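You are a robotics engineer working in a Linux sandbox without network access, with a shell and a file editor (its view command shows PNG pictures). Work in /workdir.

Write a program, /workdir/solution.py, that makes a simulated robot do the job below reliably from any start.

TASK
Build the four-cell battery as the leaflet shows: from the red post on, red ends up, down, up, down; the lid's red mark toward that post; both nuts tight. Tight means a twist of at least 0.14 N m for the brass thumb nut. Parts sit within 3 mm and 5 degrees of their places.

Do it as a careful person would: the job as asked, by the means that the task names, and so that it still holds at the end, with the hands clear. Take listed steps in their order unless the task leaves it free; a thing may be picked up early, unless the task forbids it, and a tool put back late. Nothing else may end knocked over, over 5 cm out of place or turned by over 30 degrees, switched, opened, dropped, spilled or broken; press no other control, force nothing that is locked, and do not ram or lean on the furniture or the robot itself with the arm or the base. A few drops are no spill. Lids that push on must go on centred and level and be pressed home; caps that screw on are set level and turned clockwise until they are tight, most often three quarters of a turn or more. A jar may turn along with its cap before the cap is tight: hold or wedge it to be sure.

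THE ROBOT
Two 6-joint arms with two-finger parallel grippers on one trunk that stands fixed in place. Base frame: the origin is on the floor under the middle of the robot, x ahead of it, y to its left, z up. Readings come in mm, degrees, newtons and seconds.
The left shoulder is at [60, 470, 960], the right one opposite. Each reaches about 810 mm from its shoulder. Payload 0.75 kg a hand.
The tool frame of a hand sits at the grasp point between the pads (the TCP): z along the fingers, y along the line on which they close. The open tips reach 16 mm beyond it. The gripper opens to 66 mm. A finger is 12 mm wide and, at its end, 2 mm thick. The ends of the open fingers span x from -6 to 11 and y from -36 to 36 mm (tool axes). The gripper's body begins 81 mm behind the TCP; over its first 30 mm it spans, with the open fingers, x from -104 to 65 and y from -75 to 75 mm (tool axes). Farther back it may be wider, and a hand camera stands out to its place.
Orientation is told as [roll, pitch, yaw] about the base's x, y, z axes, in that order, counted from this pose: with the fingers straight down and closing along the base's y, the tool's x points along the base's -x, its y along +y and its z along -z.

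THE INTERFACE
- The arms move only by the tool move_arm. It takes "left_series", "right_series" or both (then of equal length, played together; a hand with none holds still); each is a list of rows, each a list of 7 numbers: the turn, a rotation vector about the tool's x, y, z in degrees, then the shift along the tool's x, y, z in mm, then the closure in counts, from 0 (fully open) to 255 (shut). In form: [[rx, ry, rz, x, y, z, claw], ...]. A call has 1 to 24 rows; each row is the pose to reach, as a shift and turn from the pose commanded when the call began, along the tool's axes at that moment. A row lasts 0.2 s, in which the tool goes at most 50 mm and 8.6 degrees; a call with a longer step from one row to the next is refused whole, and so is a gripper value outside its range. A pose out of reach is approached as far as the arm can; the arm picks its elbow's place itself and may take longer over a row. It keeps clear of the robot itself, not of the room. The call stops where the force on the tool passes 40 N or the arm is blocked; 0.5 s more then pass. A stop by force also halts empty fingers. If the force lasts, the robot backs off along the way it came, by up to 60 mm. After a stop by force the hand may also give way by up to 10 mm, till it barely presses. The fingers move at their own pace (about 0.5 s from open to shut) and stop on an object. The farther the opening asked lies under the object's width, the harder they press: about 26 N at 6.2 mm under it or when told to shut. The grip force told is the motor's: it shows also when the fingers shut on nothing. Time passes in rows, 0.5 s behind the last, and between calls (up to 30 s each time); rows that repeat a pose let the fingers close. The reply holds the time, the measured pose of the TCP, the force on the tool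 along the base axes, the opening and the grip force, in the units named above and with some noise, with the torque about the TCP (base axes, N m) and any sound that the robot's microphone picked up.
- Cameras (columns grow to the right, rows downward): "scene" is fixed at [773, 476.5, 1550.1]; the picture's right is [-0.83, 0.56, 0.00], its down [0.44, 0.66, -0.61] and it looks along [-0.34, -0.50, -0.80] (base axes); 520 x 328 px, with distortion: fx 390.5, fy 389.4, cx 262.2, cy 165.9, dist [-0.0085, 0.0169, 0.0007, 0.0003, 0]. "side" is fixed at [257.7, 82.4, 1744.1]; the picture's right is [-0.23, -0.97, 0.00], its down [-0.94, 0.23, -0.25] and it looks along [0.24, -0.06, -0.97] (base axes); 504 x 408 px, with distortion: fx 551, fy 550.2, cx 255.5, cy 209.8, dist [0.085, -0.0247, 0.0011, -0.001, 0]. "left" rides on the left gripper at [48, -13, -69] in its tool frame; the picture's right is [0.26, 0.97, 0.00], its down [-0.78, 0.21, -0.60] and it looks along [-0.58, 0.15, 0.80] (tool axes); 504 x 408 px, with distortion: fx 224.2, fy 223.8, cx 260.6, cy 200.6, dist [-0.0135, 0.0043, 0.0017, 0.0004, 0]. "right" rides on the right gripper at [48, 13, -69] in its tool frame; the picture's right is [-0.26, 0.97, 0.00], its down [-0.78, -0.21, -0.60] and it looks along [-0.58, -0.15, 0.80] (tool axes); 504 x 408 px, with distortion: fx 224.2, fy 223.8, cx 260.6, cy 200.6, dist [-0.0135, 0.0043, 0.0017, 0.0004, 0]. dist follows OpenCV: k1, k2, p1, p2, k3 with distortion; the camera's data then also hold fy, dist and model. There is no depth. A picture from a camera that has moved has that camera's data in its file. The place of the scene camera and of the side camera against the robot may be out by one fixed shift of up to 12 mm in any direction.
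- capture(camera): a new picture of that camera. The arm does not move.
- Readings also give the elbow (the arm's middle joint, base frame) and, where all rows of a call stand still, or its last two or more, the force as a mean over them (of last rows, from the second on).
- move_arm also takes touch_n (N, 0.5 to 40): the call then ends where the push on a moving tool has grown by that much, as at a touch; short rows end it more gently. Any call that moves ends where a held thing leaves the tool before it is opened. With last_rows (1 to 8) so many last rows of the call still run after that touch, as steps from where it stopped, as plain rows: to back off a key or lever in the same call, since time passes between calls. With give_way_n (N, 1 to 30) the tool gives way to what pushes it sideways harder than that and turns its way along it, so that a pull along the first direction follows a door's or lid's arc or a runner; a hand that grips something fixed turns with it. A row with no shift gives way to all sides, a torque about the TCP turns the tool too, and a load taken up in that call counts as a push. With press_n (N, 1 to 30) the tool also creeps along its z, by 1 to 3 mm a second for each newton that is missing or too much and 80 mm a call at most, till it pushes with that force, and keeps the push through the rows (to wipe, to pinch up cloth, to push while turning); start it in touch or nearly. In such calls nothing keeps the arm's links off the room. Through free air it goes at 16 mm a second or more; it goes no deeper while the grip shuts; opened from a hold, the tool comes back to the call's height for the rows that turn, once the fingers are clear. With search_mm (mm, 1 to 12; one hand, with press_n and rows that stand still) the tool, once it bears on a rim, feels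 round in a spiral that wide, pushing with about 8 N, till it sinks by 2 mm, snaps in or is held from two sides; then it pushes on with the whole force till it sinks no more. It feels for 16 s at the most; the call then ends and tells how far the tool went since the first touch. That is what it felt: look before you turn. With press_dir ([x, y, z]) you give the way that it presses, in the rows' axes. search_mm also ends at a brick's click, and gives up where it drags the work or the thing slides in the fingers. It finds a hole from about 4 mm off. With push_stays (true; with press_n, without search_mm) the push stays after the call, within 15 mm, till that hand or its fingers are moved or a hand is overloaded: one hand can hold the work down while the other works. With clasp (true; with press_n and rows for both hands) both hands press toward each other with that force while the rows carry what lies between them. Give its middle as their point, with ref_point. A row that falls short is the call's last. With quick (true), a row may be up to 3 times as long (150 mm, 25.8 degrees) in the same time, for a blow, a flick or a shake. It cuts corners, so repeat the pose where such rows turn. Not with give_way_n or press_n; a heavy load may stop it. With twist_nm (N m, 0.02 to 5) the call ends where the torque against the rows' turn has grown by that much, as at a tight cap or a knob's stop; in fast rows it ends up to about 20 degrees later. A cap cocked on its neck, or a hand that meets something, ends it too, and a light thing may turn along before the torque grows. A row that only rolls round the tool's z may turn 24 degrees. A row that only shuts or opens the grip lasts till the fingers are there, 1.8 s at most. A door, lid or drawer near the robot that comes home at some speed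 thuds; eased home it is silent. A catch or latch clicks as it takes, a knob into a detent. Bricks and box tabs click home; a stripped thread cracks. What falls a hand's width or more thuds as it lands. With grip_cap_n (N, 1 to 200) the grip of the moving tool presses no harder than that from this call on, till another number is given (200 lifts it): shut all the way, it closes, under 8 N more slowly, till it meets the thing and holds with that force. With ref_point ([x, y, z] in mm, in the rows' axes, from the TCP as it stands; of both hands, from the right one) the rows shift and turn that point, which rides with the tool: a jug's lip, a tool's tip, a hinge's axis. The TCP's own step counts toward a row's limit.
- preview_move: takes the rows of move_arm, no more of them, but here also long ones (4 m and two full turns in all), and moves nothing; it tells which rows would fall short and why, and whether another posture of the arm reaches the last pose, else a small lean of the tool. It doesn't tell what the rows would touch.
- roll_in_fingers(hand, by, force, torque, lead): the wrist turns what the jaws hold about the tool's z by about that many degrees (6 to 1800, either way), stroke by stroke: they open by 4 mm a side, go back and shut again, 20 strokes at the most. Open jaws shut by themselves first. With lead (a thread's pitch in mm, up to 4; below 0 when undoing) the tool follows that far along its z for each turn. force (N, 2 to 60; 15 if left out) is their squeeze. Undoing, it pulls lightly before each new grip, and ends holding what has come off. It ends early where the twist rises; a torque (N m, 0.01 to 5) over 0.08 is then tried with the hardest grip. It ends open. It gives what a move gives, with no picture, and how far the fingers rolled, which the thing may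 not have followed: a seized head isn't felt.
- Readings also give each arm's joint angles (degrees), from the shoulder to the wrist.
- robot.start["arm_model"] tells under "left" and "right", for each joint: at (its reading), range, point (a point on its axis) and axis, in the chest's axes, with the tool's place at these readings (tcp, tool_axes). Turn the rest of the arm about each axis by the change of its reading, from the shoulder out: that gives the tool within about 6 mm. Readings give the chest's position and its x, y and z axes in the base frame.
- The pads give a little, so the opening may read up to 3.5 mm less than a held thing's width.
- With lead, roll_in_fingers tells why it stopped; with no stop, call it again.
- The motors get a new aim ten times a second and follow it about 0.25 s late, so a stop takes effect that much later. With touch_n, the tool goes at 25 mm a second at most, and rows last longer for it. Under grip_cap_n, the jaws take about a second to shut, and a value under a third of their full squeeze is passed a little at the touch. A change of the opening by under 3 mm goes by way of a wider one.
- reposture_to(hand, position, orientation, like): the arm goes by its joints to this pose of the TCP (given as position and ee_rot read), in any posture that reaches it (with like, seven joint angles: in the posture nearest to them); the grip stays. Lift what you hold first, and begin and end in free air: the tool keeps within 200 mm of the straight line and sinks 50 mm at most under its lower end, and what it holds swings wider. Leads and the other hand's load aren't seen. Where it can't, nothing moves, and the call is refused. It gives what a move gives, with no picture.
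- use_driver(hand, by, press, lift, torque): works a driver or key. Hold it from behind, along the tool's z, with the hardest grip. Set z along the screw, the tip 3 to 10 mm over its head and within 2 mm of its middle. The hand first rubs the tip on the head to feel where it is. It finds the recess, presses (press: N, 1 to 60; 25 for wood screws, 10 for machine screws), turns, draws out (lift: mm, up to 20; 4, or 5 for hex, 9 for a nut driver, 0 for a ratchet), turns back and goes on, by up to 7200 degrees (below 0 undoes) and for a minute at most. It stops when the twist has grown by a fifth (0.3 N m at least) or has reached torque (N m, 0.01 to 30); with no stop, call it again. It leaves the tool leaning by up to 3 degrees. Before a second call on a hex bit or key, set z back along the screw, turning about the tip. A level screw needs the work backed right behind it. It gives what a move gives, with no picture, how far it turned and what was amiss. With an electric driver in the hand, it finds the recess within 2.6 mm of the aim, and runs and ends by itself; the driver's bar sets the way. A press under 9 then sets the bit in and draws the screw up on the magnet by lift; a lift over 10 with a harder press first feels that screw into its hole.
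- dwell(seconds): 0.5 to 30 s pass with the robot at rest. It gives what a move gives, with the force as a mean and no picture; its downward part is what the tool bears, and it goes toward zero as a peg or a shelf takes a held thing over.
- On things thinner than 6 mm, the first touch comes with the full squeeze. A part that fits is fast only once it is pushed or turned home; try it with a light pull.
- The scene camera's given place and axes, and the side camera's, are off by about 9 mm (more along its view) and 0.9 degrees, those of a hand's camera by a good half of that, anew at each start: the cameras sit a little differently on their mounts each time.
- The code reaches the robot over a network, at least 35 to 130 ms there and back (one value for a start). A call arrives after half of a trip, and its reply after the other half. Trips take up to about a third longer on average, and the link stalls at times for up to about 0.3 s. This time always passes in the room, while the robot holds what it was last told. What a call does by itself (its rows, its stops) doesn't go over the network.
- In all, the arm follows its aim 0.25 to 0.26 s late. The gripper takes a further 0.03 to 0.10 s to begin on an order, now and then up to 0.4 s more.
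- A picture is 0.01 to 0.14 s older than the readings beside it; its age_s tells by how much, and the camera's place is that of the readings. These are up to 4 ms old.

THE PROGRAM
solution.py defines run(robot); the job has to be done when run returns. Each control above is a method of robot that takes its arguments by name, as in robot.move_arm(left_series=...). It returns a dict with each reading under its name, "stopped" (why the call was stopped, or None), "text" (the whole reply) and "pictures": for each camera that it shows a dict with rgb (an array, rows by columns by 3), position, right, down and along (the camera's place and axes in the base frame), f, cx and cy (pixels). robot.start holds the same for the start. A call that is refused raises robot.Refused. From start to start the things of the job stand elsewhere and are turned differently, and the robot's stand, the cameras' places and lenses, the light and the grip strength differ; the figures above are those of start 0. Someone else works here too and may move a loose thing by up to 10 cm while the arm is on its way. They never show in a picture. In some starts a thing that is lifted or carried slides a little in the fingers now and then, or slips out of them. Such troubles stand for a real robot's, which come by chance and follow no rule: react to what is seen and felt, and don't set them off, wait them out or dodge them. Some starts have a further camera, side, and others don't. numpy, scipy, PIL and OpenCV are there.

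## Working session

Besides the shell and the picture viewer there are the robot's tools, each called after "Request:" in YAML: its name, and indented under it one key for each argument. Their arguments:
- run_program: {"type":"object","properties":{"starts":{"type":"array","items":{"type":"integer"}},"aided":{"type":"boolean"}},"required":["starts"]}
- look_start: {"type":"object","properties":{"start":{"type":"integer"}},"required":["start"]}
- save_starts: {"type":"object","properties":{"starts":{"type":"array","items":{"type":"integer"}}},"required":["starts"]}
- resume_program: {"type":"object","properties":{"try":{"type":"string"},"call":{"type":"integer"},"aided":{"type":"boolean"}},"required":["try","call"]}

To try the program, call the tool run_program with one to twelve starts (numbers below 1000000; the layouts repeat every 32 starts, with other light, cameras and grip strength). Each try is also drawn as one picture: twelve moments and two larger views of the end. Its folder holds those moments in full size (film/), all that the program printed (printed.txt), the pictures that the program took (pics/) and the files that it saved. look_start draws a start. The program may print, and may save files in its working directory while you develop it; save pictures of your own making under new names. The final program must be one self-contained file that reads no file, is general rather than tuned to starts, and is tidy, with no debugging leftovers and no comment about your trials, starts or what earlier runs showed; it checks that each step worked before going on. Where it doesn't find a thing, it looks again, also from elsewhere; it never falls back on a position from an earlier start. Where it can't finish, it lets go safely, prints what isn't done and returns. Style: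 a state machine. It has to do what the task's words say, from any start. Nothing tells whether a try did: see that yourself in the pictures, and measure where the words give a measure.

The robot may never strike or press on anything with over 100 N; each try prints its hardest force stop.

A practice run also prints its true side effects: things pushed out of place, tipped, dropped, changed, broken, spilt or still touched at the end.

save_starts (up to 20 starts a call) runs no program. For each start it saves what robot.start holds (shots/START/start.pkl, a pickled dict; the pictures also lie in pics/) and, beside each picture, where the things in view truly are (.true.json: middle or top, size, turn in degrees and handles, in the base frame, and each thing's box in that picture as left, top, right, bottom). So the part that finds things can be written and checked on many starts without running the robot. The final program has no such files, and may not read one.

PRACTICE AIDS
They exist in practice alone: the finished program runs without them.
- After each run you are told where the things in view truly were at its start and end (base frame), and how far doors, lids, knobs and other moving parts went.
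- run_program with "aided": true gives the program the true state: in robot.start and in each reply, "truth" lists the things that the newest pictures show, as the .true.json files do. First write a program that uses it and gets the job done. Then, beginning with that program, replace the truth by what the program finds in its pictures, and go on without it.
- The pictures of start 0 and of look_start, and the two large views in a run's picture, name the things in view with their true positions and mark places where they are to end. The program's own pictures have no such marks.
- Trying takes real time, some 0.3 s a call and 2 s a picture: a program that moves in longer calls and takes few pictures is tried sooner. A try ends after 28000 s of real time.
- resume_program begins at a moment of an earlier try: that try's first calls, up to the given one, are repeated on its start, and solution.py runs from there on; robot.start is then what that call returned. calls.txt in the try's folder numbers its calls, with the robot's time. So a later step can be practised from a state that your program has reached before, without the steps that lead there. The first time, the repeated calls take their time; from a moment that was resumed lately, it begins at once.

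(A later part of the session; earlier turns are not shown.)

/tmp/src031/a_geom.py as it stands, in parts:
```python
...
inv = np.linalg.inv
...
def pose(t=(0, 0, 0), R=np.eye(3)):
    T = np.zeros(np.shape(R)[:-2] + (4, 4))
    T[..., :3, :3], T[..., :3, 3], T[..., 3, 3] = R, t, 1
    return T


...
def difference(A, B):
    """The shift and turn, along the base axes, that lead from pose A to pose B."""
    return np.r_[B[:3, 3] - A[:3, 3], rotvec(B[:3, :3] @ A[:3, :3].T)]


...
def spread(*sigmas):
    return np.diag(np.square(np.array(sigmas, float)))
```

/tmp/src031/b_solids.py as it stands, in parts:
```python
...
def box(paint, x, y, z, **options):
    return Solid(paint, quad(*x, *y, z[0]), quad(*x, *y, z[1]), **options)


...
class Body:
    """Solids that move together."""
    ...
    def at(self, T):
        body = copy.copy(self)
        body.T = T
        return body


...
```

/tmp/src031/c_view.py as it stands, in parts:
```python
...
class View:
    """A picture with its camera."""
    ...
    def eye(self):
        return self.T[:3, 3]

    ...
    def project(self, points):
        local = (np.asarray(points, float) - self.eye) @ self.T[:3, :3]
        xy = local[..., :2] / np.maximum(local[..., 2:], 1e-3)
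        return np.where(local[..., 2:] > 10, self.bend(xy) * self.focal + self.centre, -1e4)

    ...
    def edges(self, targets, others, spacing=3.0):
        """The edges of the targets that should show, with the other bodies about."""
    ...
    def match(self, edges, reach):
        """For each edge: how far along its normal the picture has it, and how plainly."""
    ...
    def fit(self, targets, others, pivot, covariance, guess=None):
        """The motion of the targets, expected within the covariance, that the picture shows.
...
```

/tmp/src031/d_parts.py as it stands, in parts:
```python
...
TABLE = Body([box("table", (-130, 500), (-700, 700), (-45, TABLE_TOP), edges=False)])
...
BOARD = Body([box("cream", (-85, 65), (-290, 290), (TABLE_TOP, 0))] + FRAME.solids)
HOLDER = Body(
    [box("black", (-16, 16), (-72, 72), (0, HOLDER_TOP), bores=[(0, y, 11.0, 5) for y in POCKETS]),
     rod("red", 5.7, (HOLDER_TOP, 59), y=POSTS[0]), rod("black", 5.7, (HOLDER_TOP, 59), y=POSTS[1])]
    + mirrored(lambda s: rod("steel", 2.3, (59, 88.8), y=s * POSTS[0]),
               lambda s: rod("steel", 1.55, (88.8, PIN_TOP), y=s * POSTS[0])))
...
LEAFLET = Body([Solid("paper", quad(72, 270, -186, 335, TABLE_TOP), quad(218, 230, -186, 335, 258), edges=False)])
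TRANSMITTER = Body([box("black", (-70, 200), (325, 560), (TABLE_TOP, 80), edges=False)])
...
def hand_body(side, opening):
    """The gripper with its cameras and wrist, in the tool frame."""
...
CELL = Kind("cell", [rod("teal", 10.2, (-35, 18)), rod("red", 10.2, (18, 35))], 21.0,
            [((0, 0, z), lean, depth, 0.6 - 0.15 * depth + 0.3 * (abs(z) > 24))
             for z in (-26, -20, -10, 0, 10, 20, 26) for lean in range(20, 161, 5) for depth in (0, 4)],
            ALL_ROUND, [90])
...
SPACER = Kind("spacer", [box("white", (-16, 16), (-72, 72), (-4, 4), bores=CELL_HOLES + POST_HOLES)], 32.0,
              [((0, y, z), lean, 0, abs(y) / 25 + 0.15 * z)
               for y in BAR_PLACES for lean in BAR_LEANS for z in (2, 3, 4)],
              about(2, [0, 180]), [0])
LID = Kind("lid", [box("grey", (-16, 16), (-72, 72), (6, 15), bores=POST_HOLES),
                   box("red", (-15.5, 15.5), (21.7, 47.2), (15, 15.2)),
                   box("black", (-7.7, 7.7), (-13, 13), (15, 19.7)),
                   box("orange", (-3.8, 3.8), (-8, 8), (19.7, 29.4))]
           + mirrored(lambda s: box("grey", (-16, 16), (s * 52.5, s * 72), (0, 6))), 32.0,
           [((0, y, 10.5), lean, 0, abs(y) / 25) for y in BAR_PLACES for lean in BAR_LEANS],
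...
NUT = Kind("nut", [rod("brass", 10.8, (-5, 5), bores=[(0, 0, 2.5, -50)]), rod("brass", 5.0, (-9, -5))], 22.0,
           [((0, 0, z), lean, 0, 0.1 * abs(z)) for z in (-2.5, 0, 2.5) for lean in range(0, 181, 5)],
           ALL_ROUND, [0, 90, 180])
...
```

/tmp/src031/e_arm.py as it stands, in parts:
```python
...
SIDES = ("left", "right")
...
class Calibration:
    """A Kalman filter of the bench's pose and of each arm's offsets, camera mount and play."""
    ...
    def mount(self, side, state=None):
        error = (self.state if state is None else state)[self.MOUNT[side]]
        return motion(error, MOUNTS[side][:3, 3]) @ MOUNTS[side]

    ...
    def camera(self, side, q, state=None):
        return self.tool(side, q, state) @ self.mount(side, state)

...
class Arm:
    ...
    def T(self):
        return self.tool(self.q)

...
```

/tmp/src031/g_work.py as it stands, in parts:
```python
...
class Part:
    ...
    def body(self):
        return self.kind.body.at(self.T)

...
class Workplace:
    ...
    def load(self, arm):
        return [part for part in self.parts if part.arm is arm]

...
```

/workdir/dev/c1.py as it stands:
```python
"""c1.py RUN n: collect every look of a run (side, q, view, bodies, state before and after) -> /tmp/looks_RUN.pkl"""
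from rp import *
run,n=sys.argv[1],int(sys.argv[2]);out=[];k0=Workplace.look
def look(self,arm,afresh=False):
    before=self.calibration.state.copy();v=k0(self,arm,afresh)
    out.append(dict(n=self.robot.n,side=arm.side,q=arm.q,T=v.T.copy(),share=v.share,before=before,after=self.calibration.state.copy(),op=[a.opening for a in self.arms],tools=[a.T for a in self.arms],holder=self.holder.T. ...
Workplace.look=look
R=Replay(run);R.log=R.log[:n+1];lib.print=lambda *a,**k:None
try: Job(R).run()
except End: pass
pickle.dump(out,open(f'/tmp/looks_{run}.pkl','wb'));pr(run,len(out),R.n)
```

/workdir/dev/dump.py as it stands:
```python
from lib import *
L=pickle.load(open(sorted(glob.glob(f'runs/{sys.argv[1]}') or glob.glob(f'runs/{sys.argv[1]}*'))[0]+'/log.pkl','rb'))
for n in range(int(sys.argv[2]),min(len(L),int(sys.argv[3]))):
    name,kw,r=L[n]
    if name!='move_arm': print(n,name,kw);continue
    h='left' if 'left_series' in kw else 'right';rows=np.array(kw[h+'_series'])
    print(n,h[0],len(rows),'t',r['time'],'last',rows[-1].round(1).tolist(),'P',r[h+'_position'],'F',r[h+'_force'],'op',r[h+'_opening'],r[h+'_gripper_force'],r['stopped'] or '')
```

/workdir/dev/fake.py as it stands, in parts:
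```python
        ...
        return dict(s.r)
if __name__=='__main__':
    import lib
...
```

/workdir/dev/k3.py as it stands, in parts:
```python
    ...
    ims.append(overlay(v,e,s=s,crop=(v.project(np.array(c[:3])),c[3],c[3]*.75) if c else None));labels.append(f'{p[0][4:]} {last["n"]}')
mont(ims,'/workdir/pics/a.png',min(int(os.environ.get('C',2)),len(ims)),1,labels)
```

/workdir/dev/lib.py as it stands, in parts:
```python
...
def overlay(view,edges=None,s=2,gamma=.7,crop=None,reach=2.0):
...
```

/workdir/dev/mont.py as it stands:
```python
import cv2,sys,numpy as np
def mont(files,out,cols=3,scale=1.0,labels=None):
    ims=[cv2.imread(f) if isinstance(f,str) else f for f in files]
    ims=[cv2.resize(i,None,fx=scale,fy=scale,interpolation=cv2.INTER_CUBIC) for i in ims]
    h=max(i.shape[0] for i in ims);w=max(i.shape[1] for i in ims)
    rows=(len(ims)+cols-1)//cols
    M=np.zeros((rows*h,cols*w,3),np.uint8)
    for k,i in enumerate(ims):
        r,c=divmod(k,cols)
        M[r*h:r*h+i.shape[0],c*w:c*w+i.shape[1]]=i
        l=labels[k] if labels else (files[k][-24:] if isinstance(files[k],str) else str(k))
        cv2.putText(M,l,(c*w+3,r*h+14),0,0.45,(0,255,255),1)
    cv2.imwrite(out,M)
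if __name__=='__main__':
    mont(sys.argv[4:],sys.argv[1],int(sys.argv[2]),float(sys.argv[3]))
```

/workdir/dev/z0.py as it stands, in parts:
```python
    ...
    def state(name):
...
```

```bash
cd /workdir/dev && export OMP_NUM_THREADS=1; (timeout 500 python3 c1.py 031_start21 230 &) ; cat > c2.py <<'E'
from lib import *
from scipy.optimize import least_squares
def studs(x0,x1,y,w,h): return Body([box("blue",(cx+s*x0,cx+s*x1),(cy+t*y-w,cy+t*y+w),(0,h)) for cx in(-45,15) for cy in (135,240) for s in(1,-1) for t in (1,-1)])
def scene(l):
    K={k.name:k for k in(CELL,SPACER,LID,NUT)}
    return [K[k].body.at(T) for k,T,_ in l['parts']]+[hand_body(s,round(o*2)/2).at(T) for s,o,T in zip(SIDES,l['op'],l['tools'])]+[TABLE,LEAFLET,TRANSMITTER]
if __name__=='__main__':
    Ls=[l for r in('031_start12','031_start16') for l in pickle.load(open(f'/tmp/looks_{r}.pkl','rb'))]
    p=np.array([7.0,11.3,24,2.6,4.2]);V=[]
    for l in Ls:
        if l['side']!='left' or l['n']<26: continue
        v=View(l['pic']);v.T=l['T'];S=studs(*p);o=scene(l)
        if len(v.edges([S],o+[BOARD,HOLDER],1.5))<60: continue
        f=v.fit([S,BOARD,HOLDER.at(l['holder'])],o,np.array([-15,180,0.]),spread(4,4,4,1.5,1.5,1.5));v.T=inv(f.move)@v.T
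        if f.share>.5: V.append((v,o,l))
    print(len(V))
    for it in range(4):
        A=[];b=[];w=[]
        for v,o,l in V:
            S=studs(*p);f=v.fit([S,BOARD,HOLDER.at(l['holder'])],o,np.array([-15,180,0.]),spread(2,2,2,1,1,1),np.eye(4));v.T=inv(f.move)@v.T
            e=v.edges([S],o+[BOARD,HOLDER],1.5);off,q=v.match(e,2.0);P=e.points
            cx=np.where(P[:,0]<-15,-45,15);cy=np.where(P[:,1]<187,135,240);dx=P[:,0]-cx;dy=P[:,1]-cy;sx=np.sign(dx);sy=np.sign(dy)
            u=(abs(dx)-p[0])/(p[1]-p[0]);t=(abs(dy)-p[2])/p[3];z=P[:,2]/p[4];O=0*u
            D=[np.c_[sx*(1-u),O,O],np.c_[sx*u,O,O],np.c_[O,sy,O],np.c_[O,sy*t,O],np.c_[O,O,z]]
            A.append(np.stack([((v.project(P+.05*d)-e.uv)/.05*e.normal).sum(1) for d in D],1));b.append(off);w.append(q/(1+off**2))
        A,b,w=np.vstack(A),np.concatenate(b),np.concatenate(w);d=np.linalg.solve(A.T@(A*w[:,None]),A.T@(w*b));p=p+d;print(p,len(b),w.mean())
E
python3 c2.py
```

```text
8
[ 7.67 11.69 23.92  2.71  3.81] 1009 0.21960264323768552
[ 8.08 11.91 23.92  2.77  3.6 ] 1003 0.29360334170073643
[ 8.44 12.05 23.94  2.79  3.52] 1005 0.34150086494726223
[ 8.57 12.1  23.95  2.79  3.49] 1013 0.3718531963141633
```

```bash
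cd /workdir/dev && export OMP_NUM_THREADS=1; cat > c3.py <<'E'
from c2 import *
S=studs(8.65,12.15,24,2.8,3.5)
def loose(l):
    v=View(l['pic']);v.T=l['T'].copy();o=scene(l);tcp=l['tools'][SIDES.index(l['side'])][:3,3];M=[S,BOARD,HOLDER.at(l['holder'])]
    f=v.fit(M,o,tcp,spread(4,4,4,1.3,1.3,1.3))
    if f.share<.3: return None
    v.T=inv(f.move)@v.T;f=v.fit(M,o,tcp,spread(10,10,10,4,4,4),np.eye(4));v.T=inv(f.move)@v.T
    return v.T,f,tcp
for run in sys.argv[1:]:
  Ls=pickle.load(open(f'/tmp/looks_{run}.pkl','rb'))
  for side in SIDES:
    D=[]
    for l in Ls:
        if l['side']==side:
            r=loose(l)
            if r and r[1].share>.45 and r[1].count>60: D.append((l,*r))
    C=Calibration();idx=np.r_[0:4,np.arange(40)[C.OFFSETS[side]],np.arange(40)[C.MOUNT[side]]];s0=np.zeros(40);s0[:4]=Ls[-1]['after'][:4];sig=np.sqrt(np.diag(C.prior))[idx]
    def err(s,d):
        l,T,f,tcp=d;return difference(pose(tcp),T@inv(C.camera(side,l['q'],s))@pose(tcp))
    def res(x):
        s=s0.copy();s[idx]+=x*sig
        return np.r_[np.concatenate([np.linalg.solve(np.linalg.cholesky(d[2].covariance+spread(.7,.7,.7,.25,.25,.25)),err(s,d)) for d in D]),x]
    x=least_squares(res,np.zeros(len(idx)),loss='soft_l1').x;s=s0.copy();s[idx]+=x*sig
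    print(run,side,'batch',s[idx].round(1));print('   filter',Ls[-1]['after'][idx].round(1))
    for d in D[:22 if side=='left' else 0]:
        l=d[0];b=l['before'].copy();b[C.PLAY[side]]=0
        print(l['n'],l['q'].round().astype(int),f'{l["share"]:.2f}>{d[2].share:.2f}/{d[2].count}','sd',np.sqrt(np.diag(d[2].covariance))[[2,3,4]].round(1),'pred',err(b,d).round(1),'batch',err(s,d).round(1))
E
python3 c3.py 031_start12 | sed 's/  */ /g'
```

```text
031_start12 left batch [532.7 5.9 758.4 -0.4 0.1 0.3 -0.4 -1.3 0.2 -1.5 3.7 3.3 -4. -0.4 -0.1 -0.1]
 filter [539.3 8.2 758. -0.2 0.6 -0.5 0.1 -0.8 -0.1 -2.3 -1.2 2.1 2.5 -0.5 0.8 0.6]
5 [-30 35 59 -25 71 -39] 0.70>0.67/278 sd [1.9 0.7 0.8] pred [-4.9 12.9 10.8 -0.7 1.5 3.4] batch [-0.4 0.1 0.5 -0. 0. 0.1]
8 [-20 49 57 -48 71 -46] 0.88>0.85/399 sd [1.7 0.4 0.4] pred [ 0.9 2.1 -0.1 -0.2 0. 0.3] batch [-0.8 0.3 -0.3 -0.1 -0.1 0.1]
12 [-51 42 77 27 32 121] 0.80>0.80/630 sd [0.4 0.2 0.2] pred [ 3.5 -5.9 2.8 0.4 0.3 -0. ] batch [-0.6 0.3 -0. 0.1 0.1 0.1]
28 [-50 7 135 96 27 66] 0.78>0.73/563 sd [2.4 0.3 0.6] pred [-1.7 -1.4 0.5 0.3 1. -0.1] batch [-0.7 -0.2 -0.2 0.1 -0.1 0.1]
70 [-33 36 80 -2 42 6] 0.57>0.67/325 sd [0.9 0.3 0.9] pred [-1.4 3.5 -1.3 -0.4 0.2 0. ] batch [-1.3 0.1 0.1 -0.1 -0.3 0.1]
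73 [-23 49 65 -32 59 85] 0.48>0.74/173 sd [1.4 0.4 0.4] pred [ 6.1 4.1 -1.6 -0.8 0.5 0.2] batch [-1. -0.5 -0.3 -0.2 -0.1 0.2]
79 [-24 51 66 -33 56 86] 0.43>0.60/171 sd [0.9 0.4 0.5] pred [ 4.7 5. -0.6 -0.8 0.9 -0.1] batch [-0.5 0.4 0.4 0. 0.2 0.2]
88 [-25 51 64 -33 57 84] 0.33>0.48/93 sd [0.7 0.3 0.5] pred [ 4.3 4.3 -1.1 -1. 0.6 -0.2] batch [ 0. -0.2 -0.3 -0.2 -0.1 0.2]
110 [-27 38 78 -44 46 -30] 0.53>0.66/279 sd [1.5 0.5 0.7] pred [-2. 1.9 0.3 -0.2 0.3 -0.3] batch [ 0.5 0.7 -0.3 -0.3 0.1 -0.3]
113 [-27 38 78 -44 46 -30] 0.54>0.68/228 sd [1.5 0.7 0.7] pred [-0.7 1.6 1. -0.1 0.6 -0.3] batch [ 1.3 0.4 0.3 -0. 0.6 -0.4]
123 [-27 37 78 -44 46 -30] 0.59>0.72/329 sd [1.4 0.4 0.5] pred [-2.4 1.4 0.7 -0.2 -0.1 -0. ] batch [-0.5 0.2 0. -0.1 -0. -0.1]
126 [-32 25 103 -21 26 -14] 0.78>0.83/587 sd [0.8 0.2 0.5] pred [-2.3 2. -0.4 -0.4 -0.5 0. ] batch [-0.3 0.6 -0.3 -0.1 -0.4 -0. ]
129 [-24 38 88 -38 48 -87] 1.00>0.92/119 sd [1. 0.6 0.9] pred [ 2.2 -2.2 3.9 0.3 0.1 -0.3] batch [-0.2 0.3 0.1 -0. -0.3 0.1]
131 [-25 41 87 -37 46 -87] 0.00>0.70/76 sd [0.7 0.4 0.5] pred [ 1.6 -2.3 3.8 0.6 0.1 -0.1] batch [-0.3 0.1 0.4 0.1 -0.3 0.2]
144 [-59 47 73 46 69 -12] 0.84>0.87/687 sd [0.9 0.2 0.4] pred [-3.3 0.4 0.1 -0.3 0.1 -0.6] batch [ 0. 0. -0.1 0. -0.4 0.1]
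147 [-25 38 87 -36 48 90] 0.15>0.69/205 sd [0.8 0.3 0.5] pred [ 6.5 4.7 -0.4 -1.1 1.2 -0.6] batch [ 1. 0.2 0. -0.1 0.5 -0.2]
150 [-26 40 87 -37 46 91] 0.09>0.56/166 sd [1.1 0.3 0.6] pred [ 5.9 4.9 -0.2 -1.1 1.2 -0.5] batch [ 0.6 0.3 0.3 -0.1 0.5 -0.1]
158 [-28 40 85 -35 46 89] 0.19>0.60/140 sd [0.7 0.2 0.5] pred [ 6.6 4.7 -0.6 -1.1 0.7 -0.7] batch [ 1.3 0.2 -0.2 -0.2 0. -0.3]
163 [-31 44 73 -71 53 -76] 0.54>0.70/85 sd [0.6 0.8 0.4] pred [ 2.1 0.1 2.2 1.4 0.2 -0.4] batch [ 0.2 -1.7 -0.2 0.8 -0.2 -0.1]
176 [-30 49 60 -58 59 -90] 0.63>0.77/158 sd [0.8 0.6 0.5] pred [ 3.2 -0.7 2.7 1.1 0.8 -0.7] batch [ 1.3 -1.5 0.1 0.5 0.3 -0.2]
178 [ -31 49 85 -108 62 -28] 0.74>0.89/149 sd [4.7 2.4 1.3] pred [ 3.9 1.8 -0.2 0.1 1.6 -0.5] batch [ 2.9 -2.9 -0.2 -0.4 1.2 -0.5]
197 [-47 48 70 -71 24 106] 0.11>0.58/61 sd [1.5 1.1 1.6] pred [ 2.9 3.3 -5.1 0.1 1.3 0.2] batch [ 0.6 -2.8 -0.5 0.9 0.8 1. ]
031_start12 right batch [535.3 12.2 760. 0.3 -0.2 0.2 -0.3 1.1 -0.3 0. 1.3 -0.7 -7. -0.3 -0.2 0. ]
 filter [539.3 8.2 758. -0.2 -0.7 0.4 -0.3 1.1 -0.3 0.5 1.6 -1.1 -6.5 -0.3 -0.2 -0.4]
```

```bash
cd /workdir/dev && export OMP_NUM_THREADS=1; cat > c4.py <<'E'
from c2 import *
ims=[];lab=[]
for run in sys.argv[1:]:
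    Ls=pickle.load(open(f'/tmp/looks_{run}.pkl','rb'))
    for l,nx in zip(Ls[:3],Ls[1:4]):
        side=l['side'];C=Calibration();v=View(l['pic']);v.T=C.mount(side,nx['before']);hand=hand_body(side,round(l['op'][SIDES.index(side)]*2)/2)
        back=Body([box("table",(-900,900),(-900,900),(100,110))]);e=v.edges([hand],[back]);o,q=v.match(e,2.)
        print(run,l['n'],'mount after',nx['before'][C.MOUNT[side]].round(1),'share',((abs(o)<1)&(q>.2)).mean().round(2),len(e))
        ims.append(overlay(v,e,s=1.25));lab.append(f'{run} {l["n"]}')
mont(ims,'/workdir/pics/a.png',3,1,lab)
E
python3 c4.py 031_start12 031_start21;  python3 c3.py 031_start21 031_start16| sed 's/  */ /g' | grep -A1 batch.*batch\\\|^031 | grep -v pred
```

```text
031_start12 5 mount after [-0.7  1.6  4.6 -0.2 -0.   0. ] share 0.67 156
031_start12 8 mount after [-0.7  1.6  4.6 -0.2 -0.   0. ] share 0.01 168
031_start12 12 mount after [-0.8  1.7  4.2 -0.2  0.1  0.2] share 0.52 157Traceback (most recent call last):
  File "/workdir/dev/c4.py", line 4, in <module>
    Ls=pickle.load(open(f'/tmp/looks_{run}.pkl','rb'))
                   ~~~~^^^^^^^^^^^^^^^^^^^^^^^^^^^^^^
FileNotFoundError: [Errno 2] No such file or directory: '/tmp/looks_031_start21.pkl'
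Traceback (most recent call last):
  File "/workdir/dev/c3.py", line 10, in <module>
    Ls=pickle.load(open(f'/tmp/looks_{run}.pkl','rb'))
                   ~~~~^^^^^^^^^^^^^^^^^^^^^^^^^^^^^^
FileNotFoundError: [Errno 2] No such file or directory: '/tmp/looks_031_start21.pkl'
```

View /workdir/pics/a.png

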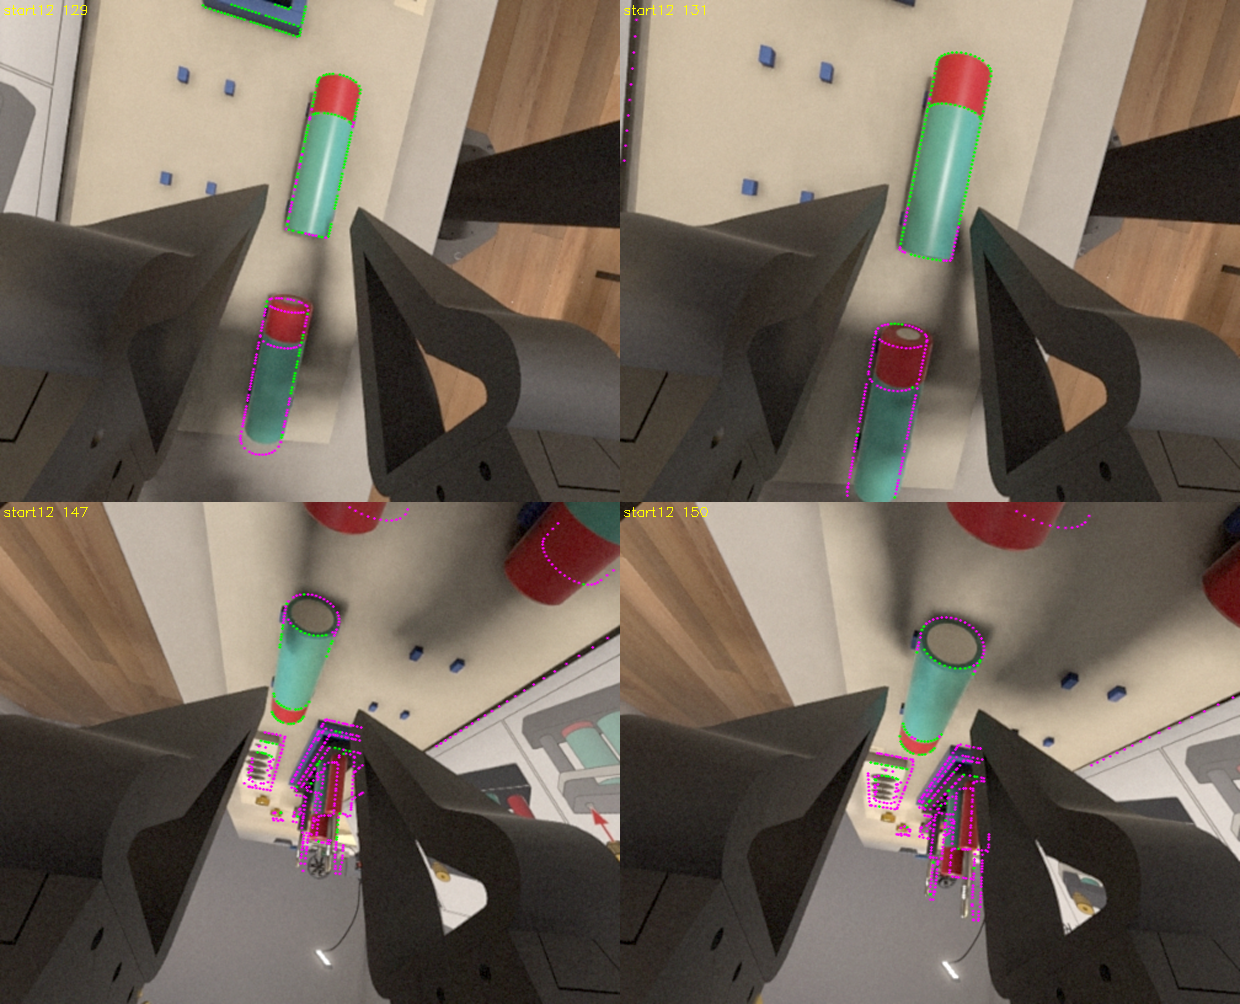

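```bash
cd /workdir/dev && export OMP_NUM_THREADS=1; ls /tmp/looks*; cat > c4.py <<'E'
from c2 import *
ims=[];lab=[]
Ls=pickle.load(open(f'/tmp/looks_031_start12.pkl','rb'))
for m in ([-0.7,1.6,4.6,-0.2,0,0],[3.7,3.3,-4,-.4,-.1,-.1]):
    for l in Ls[:3]:
        side=l['side'];C=Calibration();v=View(l['pic']);C.state[C.MOUNT[side]]=m;v.T=C.mount(side);hand=hand_body(side,round(l['op'][SIDES.index(side)]*2)/2)
        back=Body([box("table",(-900,900),(-900,900),(100,110))]);e=v.edges([hand],[back]);o,q=v.match(e,2.)
        print(l['n'],'share',((abs(o)<1)&(q>.2)).mean().round(2),len(e))
        ims.append(overlay(v,e,s=1,crop=((250,250),400,280)));lab.append(f'{l["n"]}')
mont(ims,'/workdir/pics/a.png',3,1,lab)
E
python3 c4.py
```

```text
/tmp/looks_031_start12.pkl
/tmp/looks_031_start16.pkl
5 share 0.66 157
8 share 0.02 168
12 share 0.5 157
5 share 0.65 165
8 share 0.74 163
12 share 0.7 165
```

View /workdir/pics/a.png

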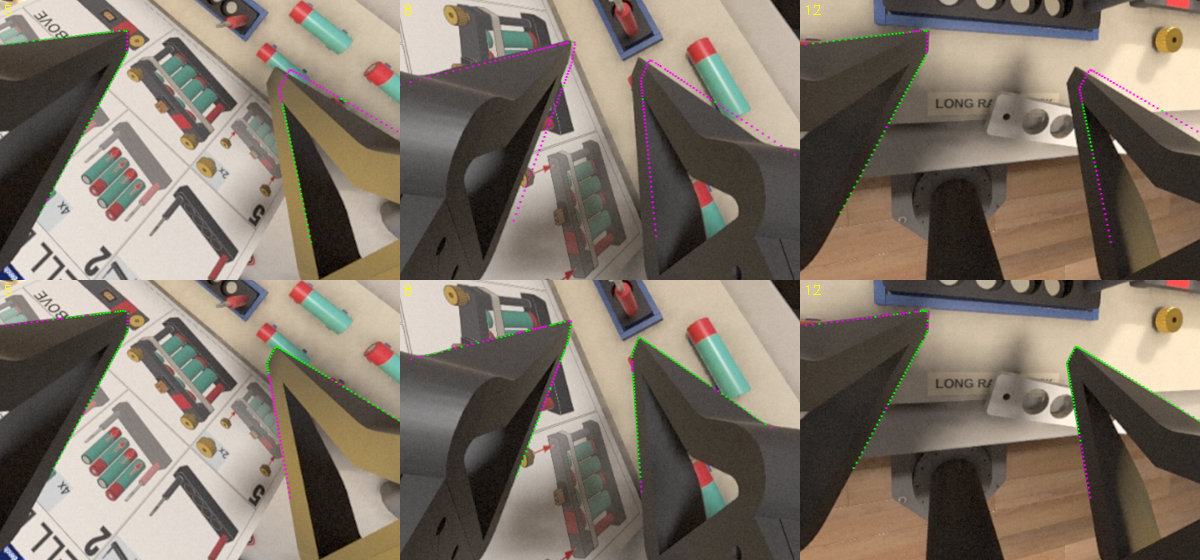

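```bash
cd /workdir && export OMP_NUM_THREADS=1; python3 dev/dump.py 031_start31 404 411 | cut -c1-230;  python3 dev/dump.py 031_start31 429 444 | cut -c1-170; python3 dev/dump.py 031_start31 152 160 | cut -c1-230; cd dev; cat > c5.py <<'E'
"""c5.py RUN n...: raw pictures of these calls"""
from lib import *
d=sorted(glob.glob(f'/workdir/runs/{sys.argv[1]}'))[0];L=pickle.load(open(d+'/log.pkl','rb'));files={c:sorted(glob.glob(f'{d}/pics/*_{c}.png')) for c in('left','right','scene','side')};used=dict.fromkeys(files,0);P={}
for n,(name,kw,r) in enumerate(L):
    for c in (r.get('pictures') or {}): P[n]=files[c][used[c]];used[c]+=1
ns=list(map(int,sys.argv[2:]));s=float(os.environ.get('S',.8))
mont([cv2.resize((255*(cv2.imread(P[n])/255)**.75).astype(np.uint8),(int(504*s),int(408*s))) for n in ns],'/workdir/pics/a.png',min(3,len(ns)),1,list(map(str,ns)))
E
python3 c5.py 031_start31 433 437 438 447 458 460
```

```text
404 r 4 t 1073.4 last [0.3, -0.0, -0.0, -0.1, -1.6, -0.3, 85.0] P [561.1, -323.9, 783.0] F [-1.6, 0.0, 0.0] op 44.1 0.0 
405 r 2 t 1074.5 last [0.0, -0.0, 0.0, -0.0, -0.0, 0.0, 255.0] P [561.2, -324.2, 783.2] F [-2.8, -0.7, -0.1] op 31.1 21.6 
406 r 9 t 1076.9 last [0.2, -0.1, 0.1, -4.9, 0.3, -25.1, 255.0] P [561.7, -324.3, 806.5] F [5.6, 0.6, -0.9] op 31.1 21.9 
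407 capture {'camera': 'right'}
408 r 15 t 1080.6 last [-0.5, -0.6, -1.2, -201.8, 18.5, -54.3, 255.0] P [569.2, -198.6, 875.7] F [12.6, 5.0, -1.5] op 0.0 16.8 stopped in row 12 (right hand): the held thing left the tool; the commanded pose is now the measured on
409 r 2 t 1081.8 last [0.0, 0.0, 0.0, -0.0, 0.0, 0.0, 216.0] P [568.5, -197.2, 876.4] F [5.1, 2.8, -1.9] op 10.1 0.0 
410 r 14 t 1085.4 last [6.4, 9.5, 57.1, 85.7, 238.2, -141.8, 216.0] P [326.6, -297.7, 1013.6] F [2.1, 1.4, 1.5] op 10.1 0.1 
429 capture {'camera': 'right'}
430 r 8 t 1142.3 last [-0.2, -0.0, -0.3, -1.4, 1.2, 22.5, 85.0] P [568.5, -302.0, 782.0] F [-3.9, -1.3, -1.6] op 44.1 0.1 
431 r 2 t 1143.5 last [0.0, -0.0, 0.0, 0.0, 0.0, 0.0, 255.0] P [569.5, -302.0, 782.6] F [0.2, -0.6, 0.2] op 31.1 22.2 
432 r 8 t 1146.2 last [0.2, -0.0, 0.1, -8.8, -0.2, -23.3, 255.0] P [569.6, -302.0, 808.5] F [3.7, 0.6, -0.5] op 6.9 22.1 
433 capture {'camera': 'right'}
434 r 15 t 1150.5 last [-0.4, -0.0, -0.2, -182.0, 21.9, -27.2, 255.0] P [554.0, -143.4, 900.6] F [-7.3, -4.1, -1.4] op 6.9 22.3 
435 l 24 t 1158.1 last [-76.9, -16.6, 117.4, -322.1, -172.7, 77.5, 0.0] P [524.6, -5.7, 929.4] F [-2.9, 4.8, 0.4] op 65.9 0.2 
436 l 10 t 1160.6 last [-18.1, -3.0, 33.9, -108.4, 67.1, 5.6, 0.0] P [470.0, -110.5, 869.9] F [-1.5, 2.8, -1.0] op 65.9 0.0 
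437 capture {'camera': 'right'}
438 capture {'camera': 'left'}
439 l 24 t 1166.9 last [71.6, 14.8, -123.0, 45.2, -266.8, -288.5, 0.0] P [430.6, 261.0, 992.4] F [5.6, -4.9, -0.3] op 65.9 0.0 
440 l 10 t 1169.5 last [21.5, 9.5, -28.6, 84.6, -56.3, -42.1, 0.0] P [328.2, 300.7, 1009.2] F [2.3, -3.3, 1.1] op 65.9 0.1 
441 r 2 t 1170.6 last [-0.0, 0.0, 0.0, -0.0, -0.0, 0.0, 190.0] P [554.9, -142.0, 901.4] F [-2.3, -0.6, -0.4] op 16.8 0.0 
442 r 10 t 1173.2 last [0.5, 0.0, 0.1, -1.9, -1.8, -27.5, 190.0] P [555.5, -148.7, 921.7] F [1.2, 0.3, -1.0] op 16.8 0.1 
443 r 10 t 1175.9 last [0.1, 0.0, 0.0, -1.9, -0.2, -23.5, 190.0] P [555.2, -156.1, 945.6] F [2.4, 1.1, -0.4] op 16.8 0.0 
152 r 5 t 501.6 last [0.1, -0.3, -0.0, -0.3, -0.9, -3.6, 128.0] P [470.6, -71.3, 800.3] F [0.8, -0.4, -0.9] op 33.0 0.2 
153 capture {'camera': 'right'}
154 r 8 t 504.0 last [0.2, -0.1, 0.0, 0.5, -0.5, 21.7, 128.0] P [472.1, -75.0, 781.1] F [-5.5, -5.6, -0.1] op 33.0 0.1 
155 r 2 t 505.2 last [-0.0, 0.0, 0.0, 0.0, 0.0, -0.0, 255.0] P [472.7, -74.2, 781.3] F [4.2, 6.0, 1.4] op 19.9 22.1 
156 r 8 t 507.3 last [0.0, -0.3, -0.1, 2.8, -3.4, -26.4, 255.0] P [472.6, -74.5, 802.2] F [0.3, 0.5, -1.2] op 0.0 17.6 
157 capture {'camera': 'right'}
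158 r 24 t 508.9 last [71.2, 10.8, -67.9, -51.1, 11.3, -45.9, 255.0] P [472.8, -74.6, 802.5] F [-2.6, -2.5, 0.4] op 0.0 17.7 stopped in row 1 (right hand): the held thing left the tool; the commanded pose is now the measured one
159 r 2 t 510.1 last [0.0, 0.0, -0.0, -0.0, 0.0, 0.0, 216.0] P [472.5, -74.6, 800.4] F [5.4, 5.1, -0.1] op 10.1 0.1 
```

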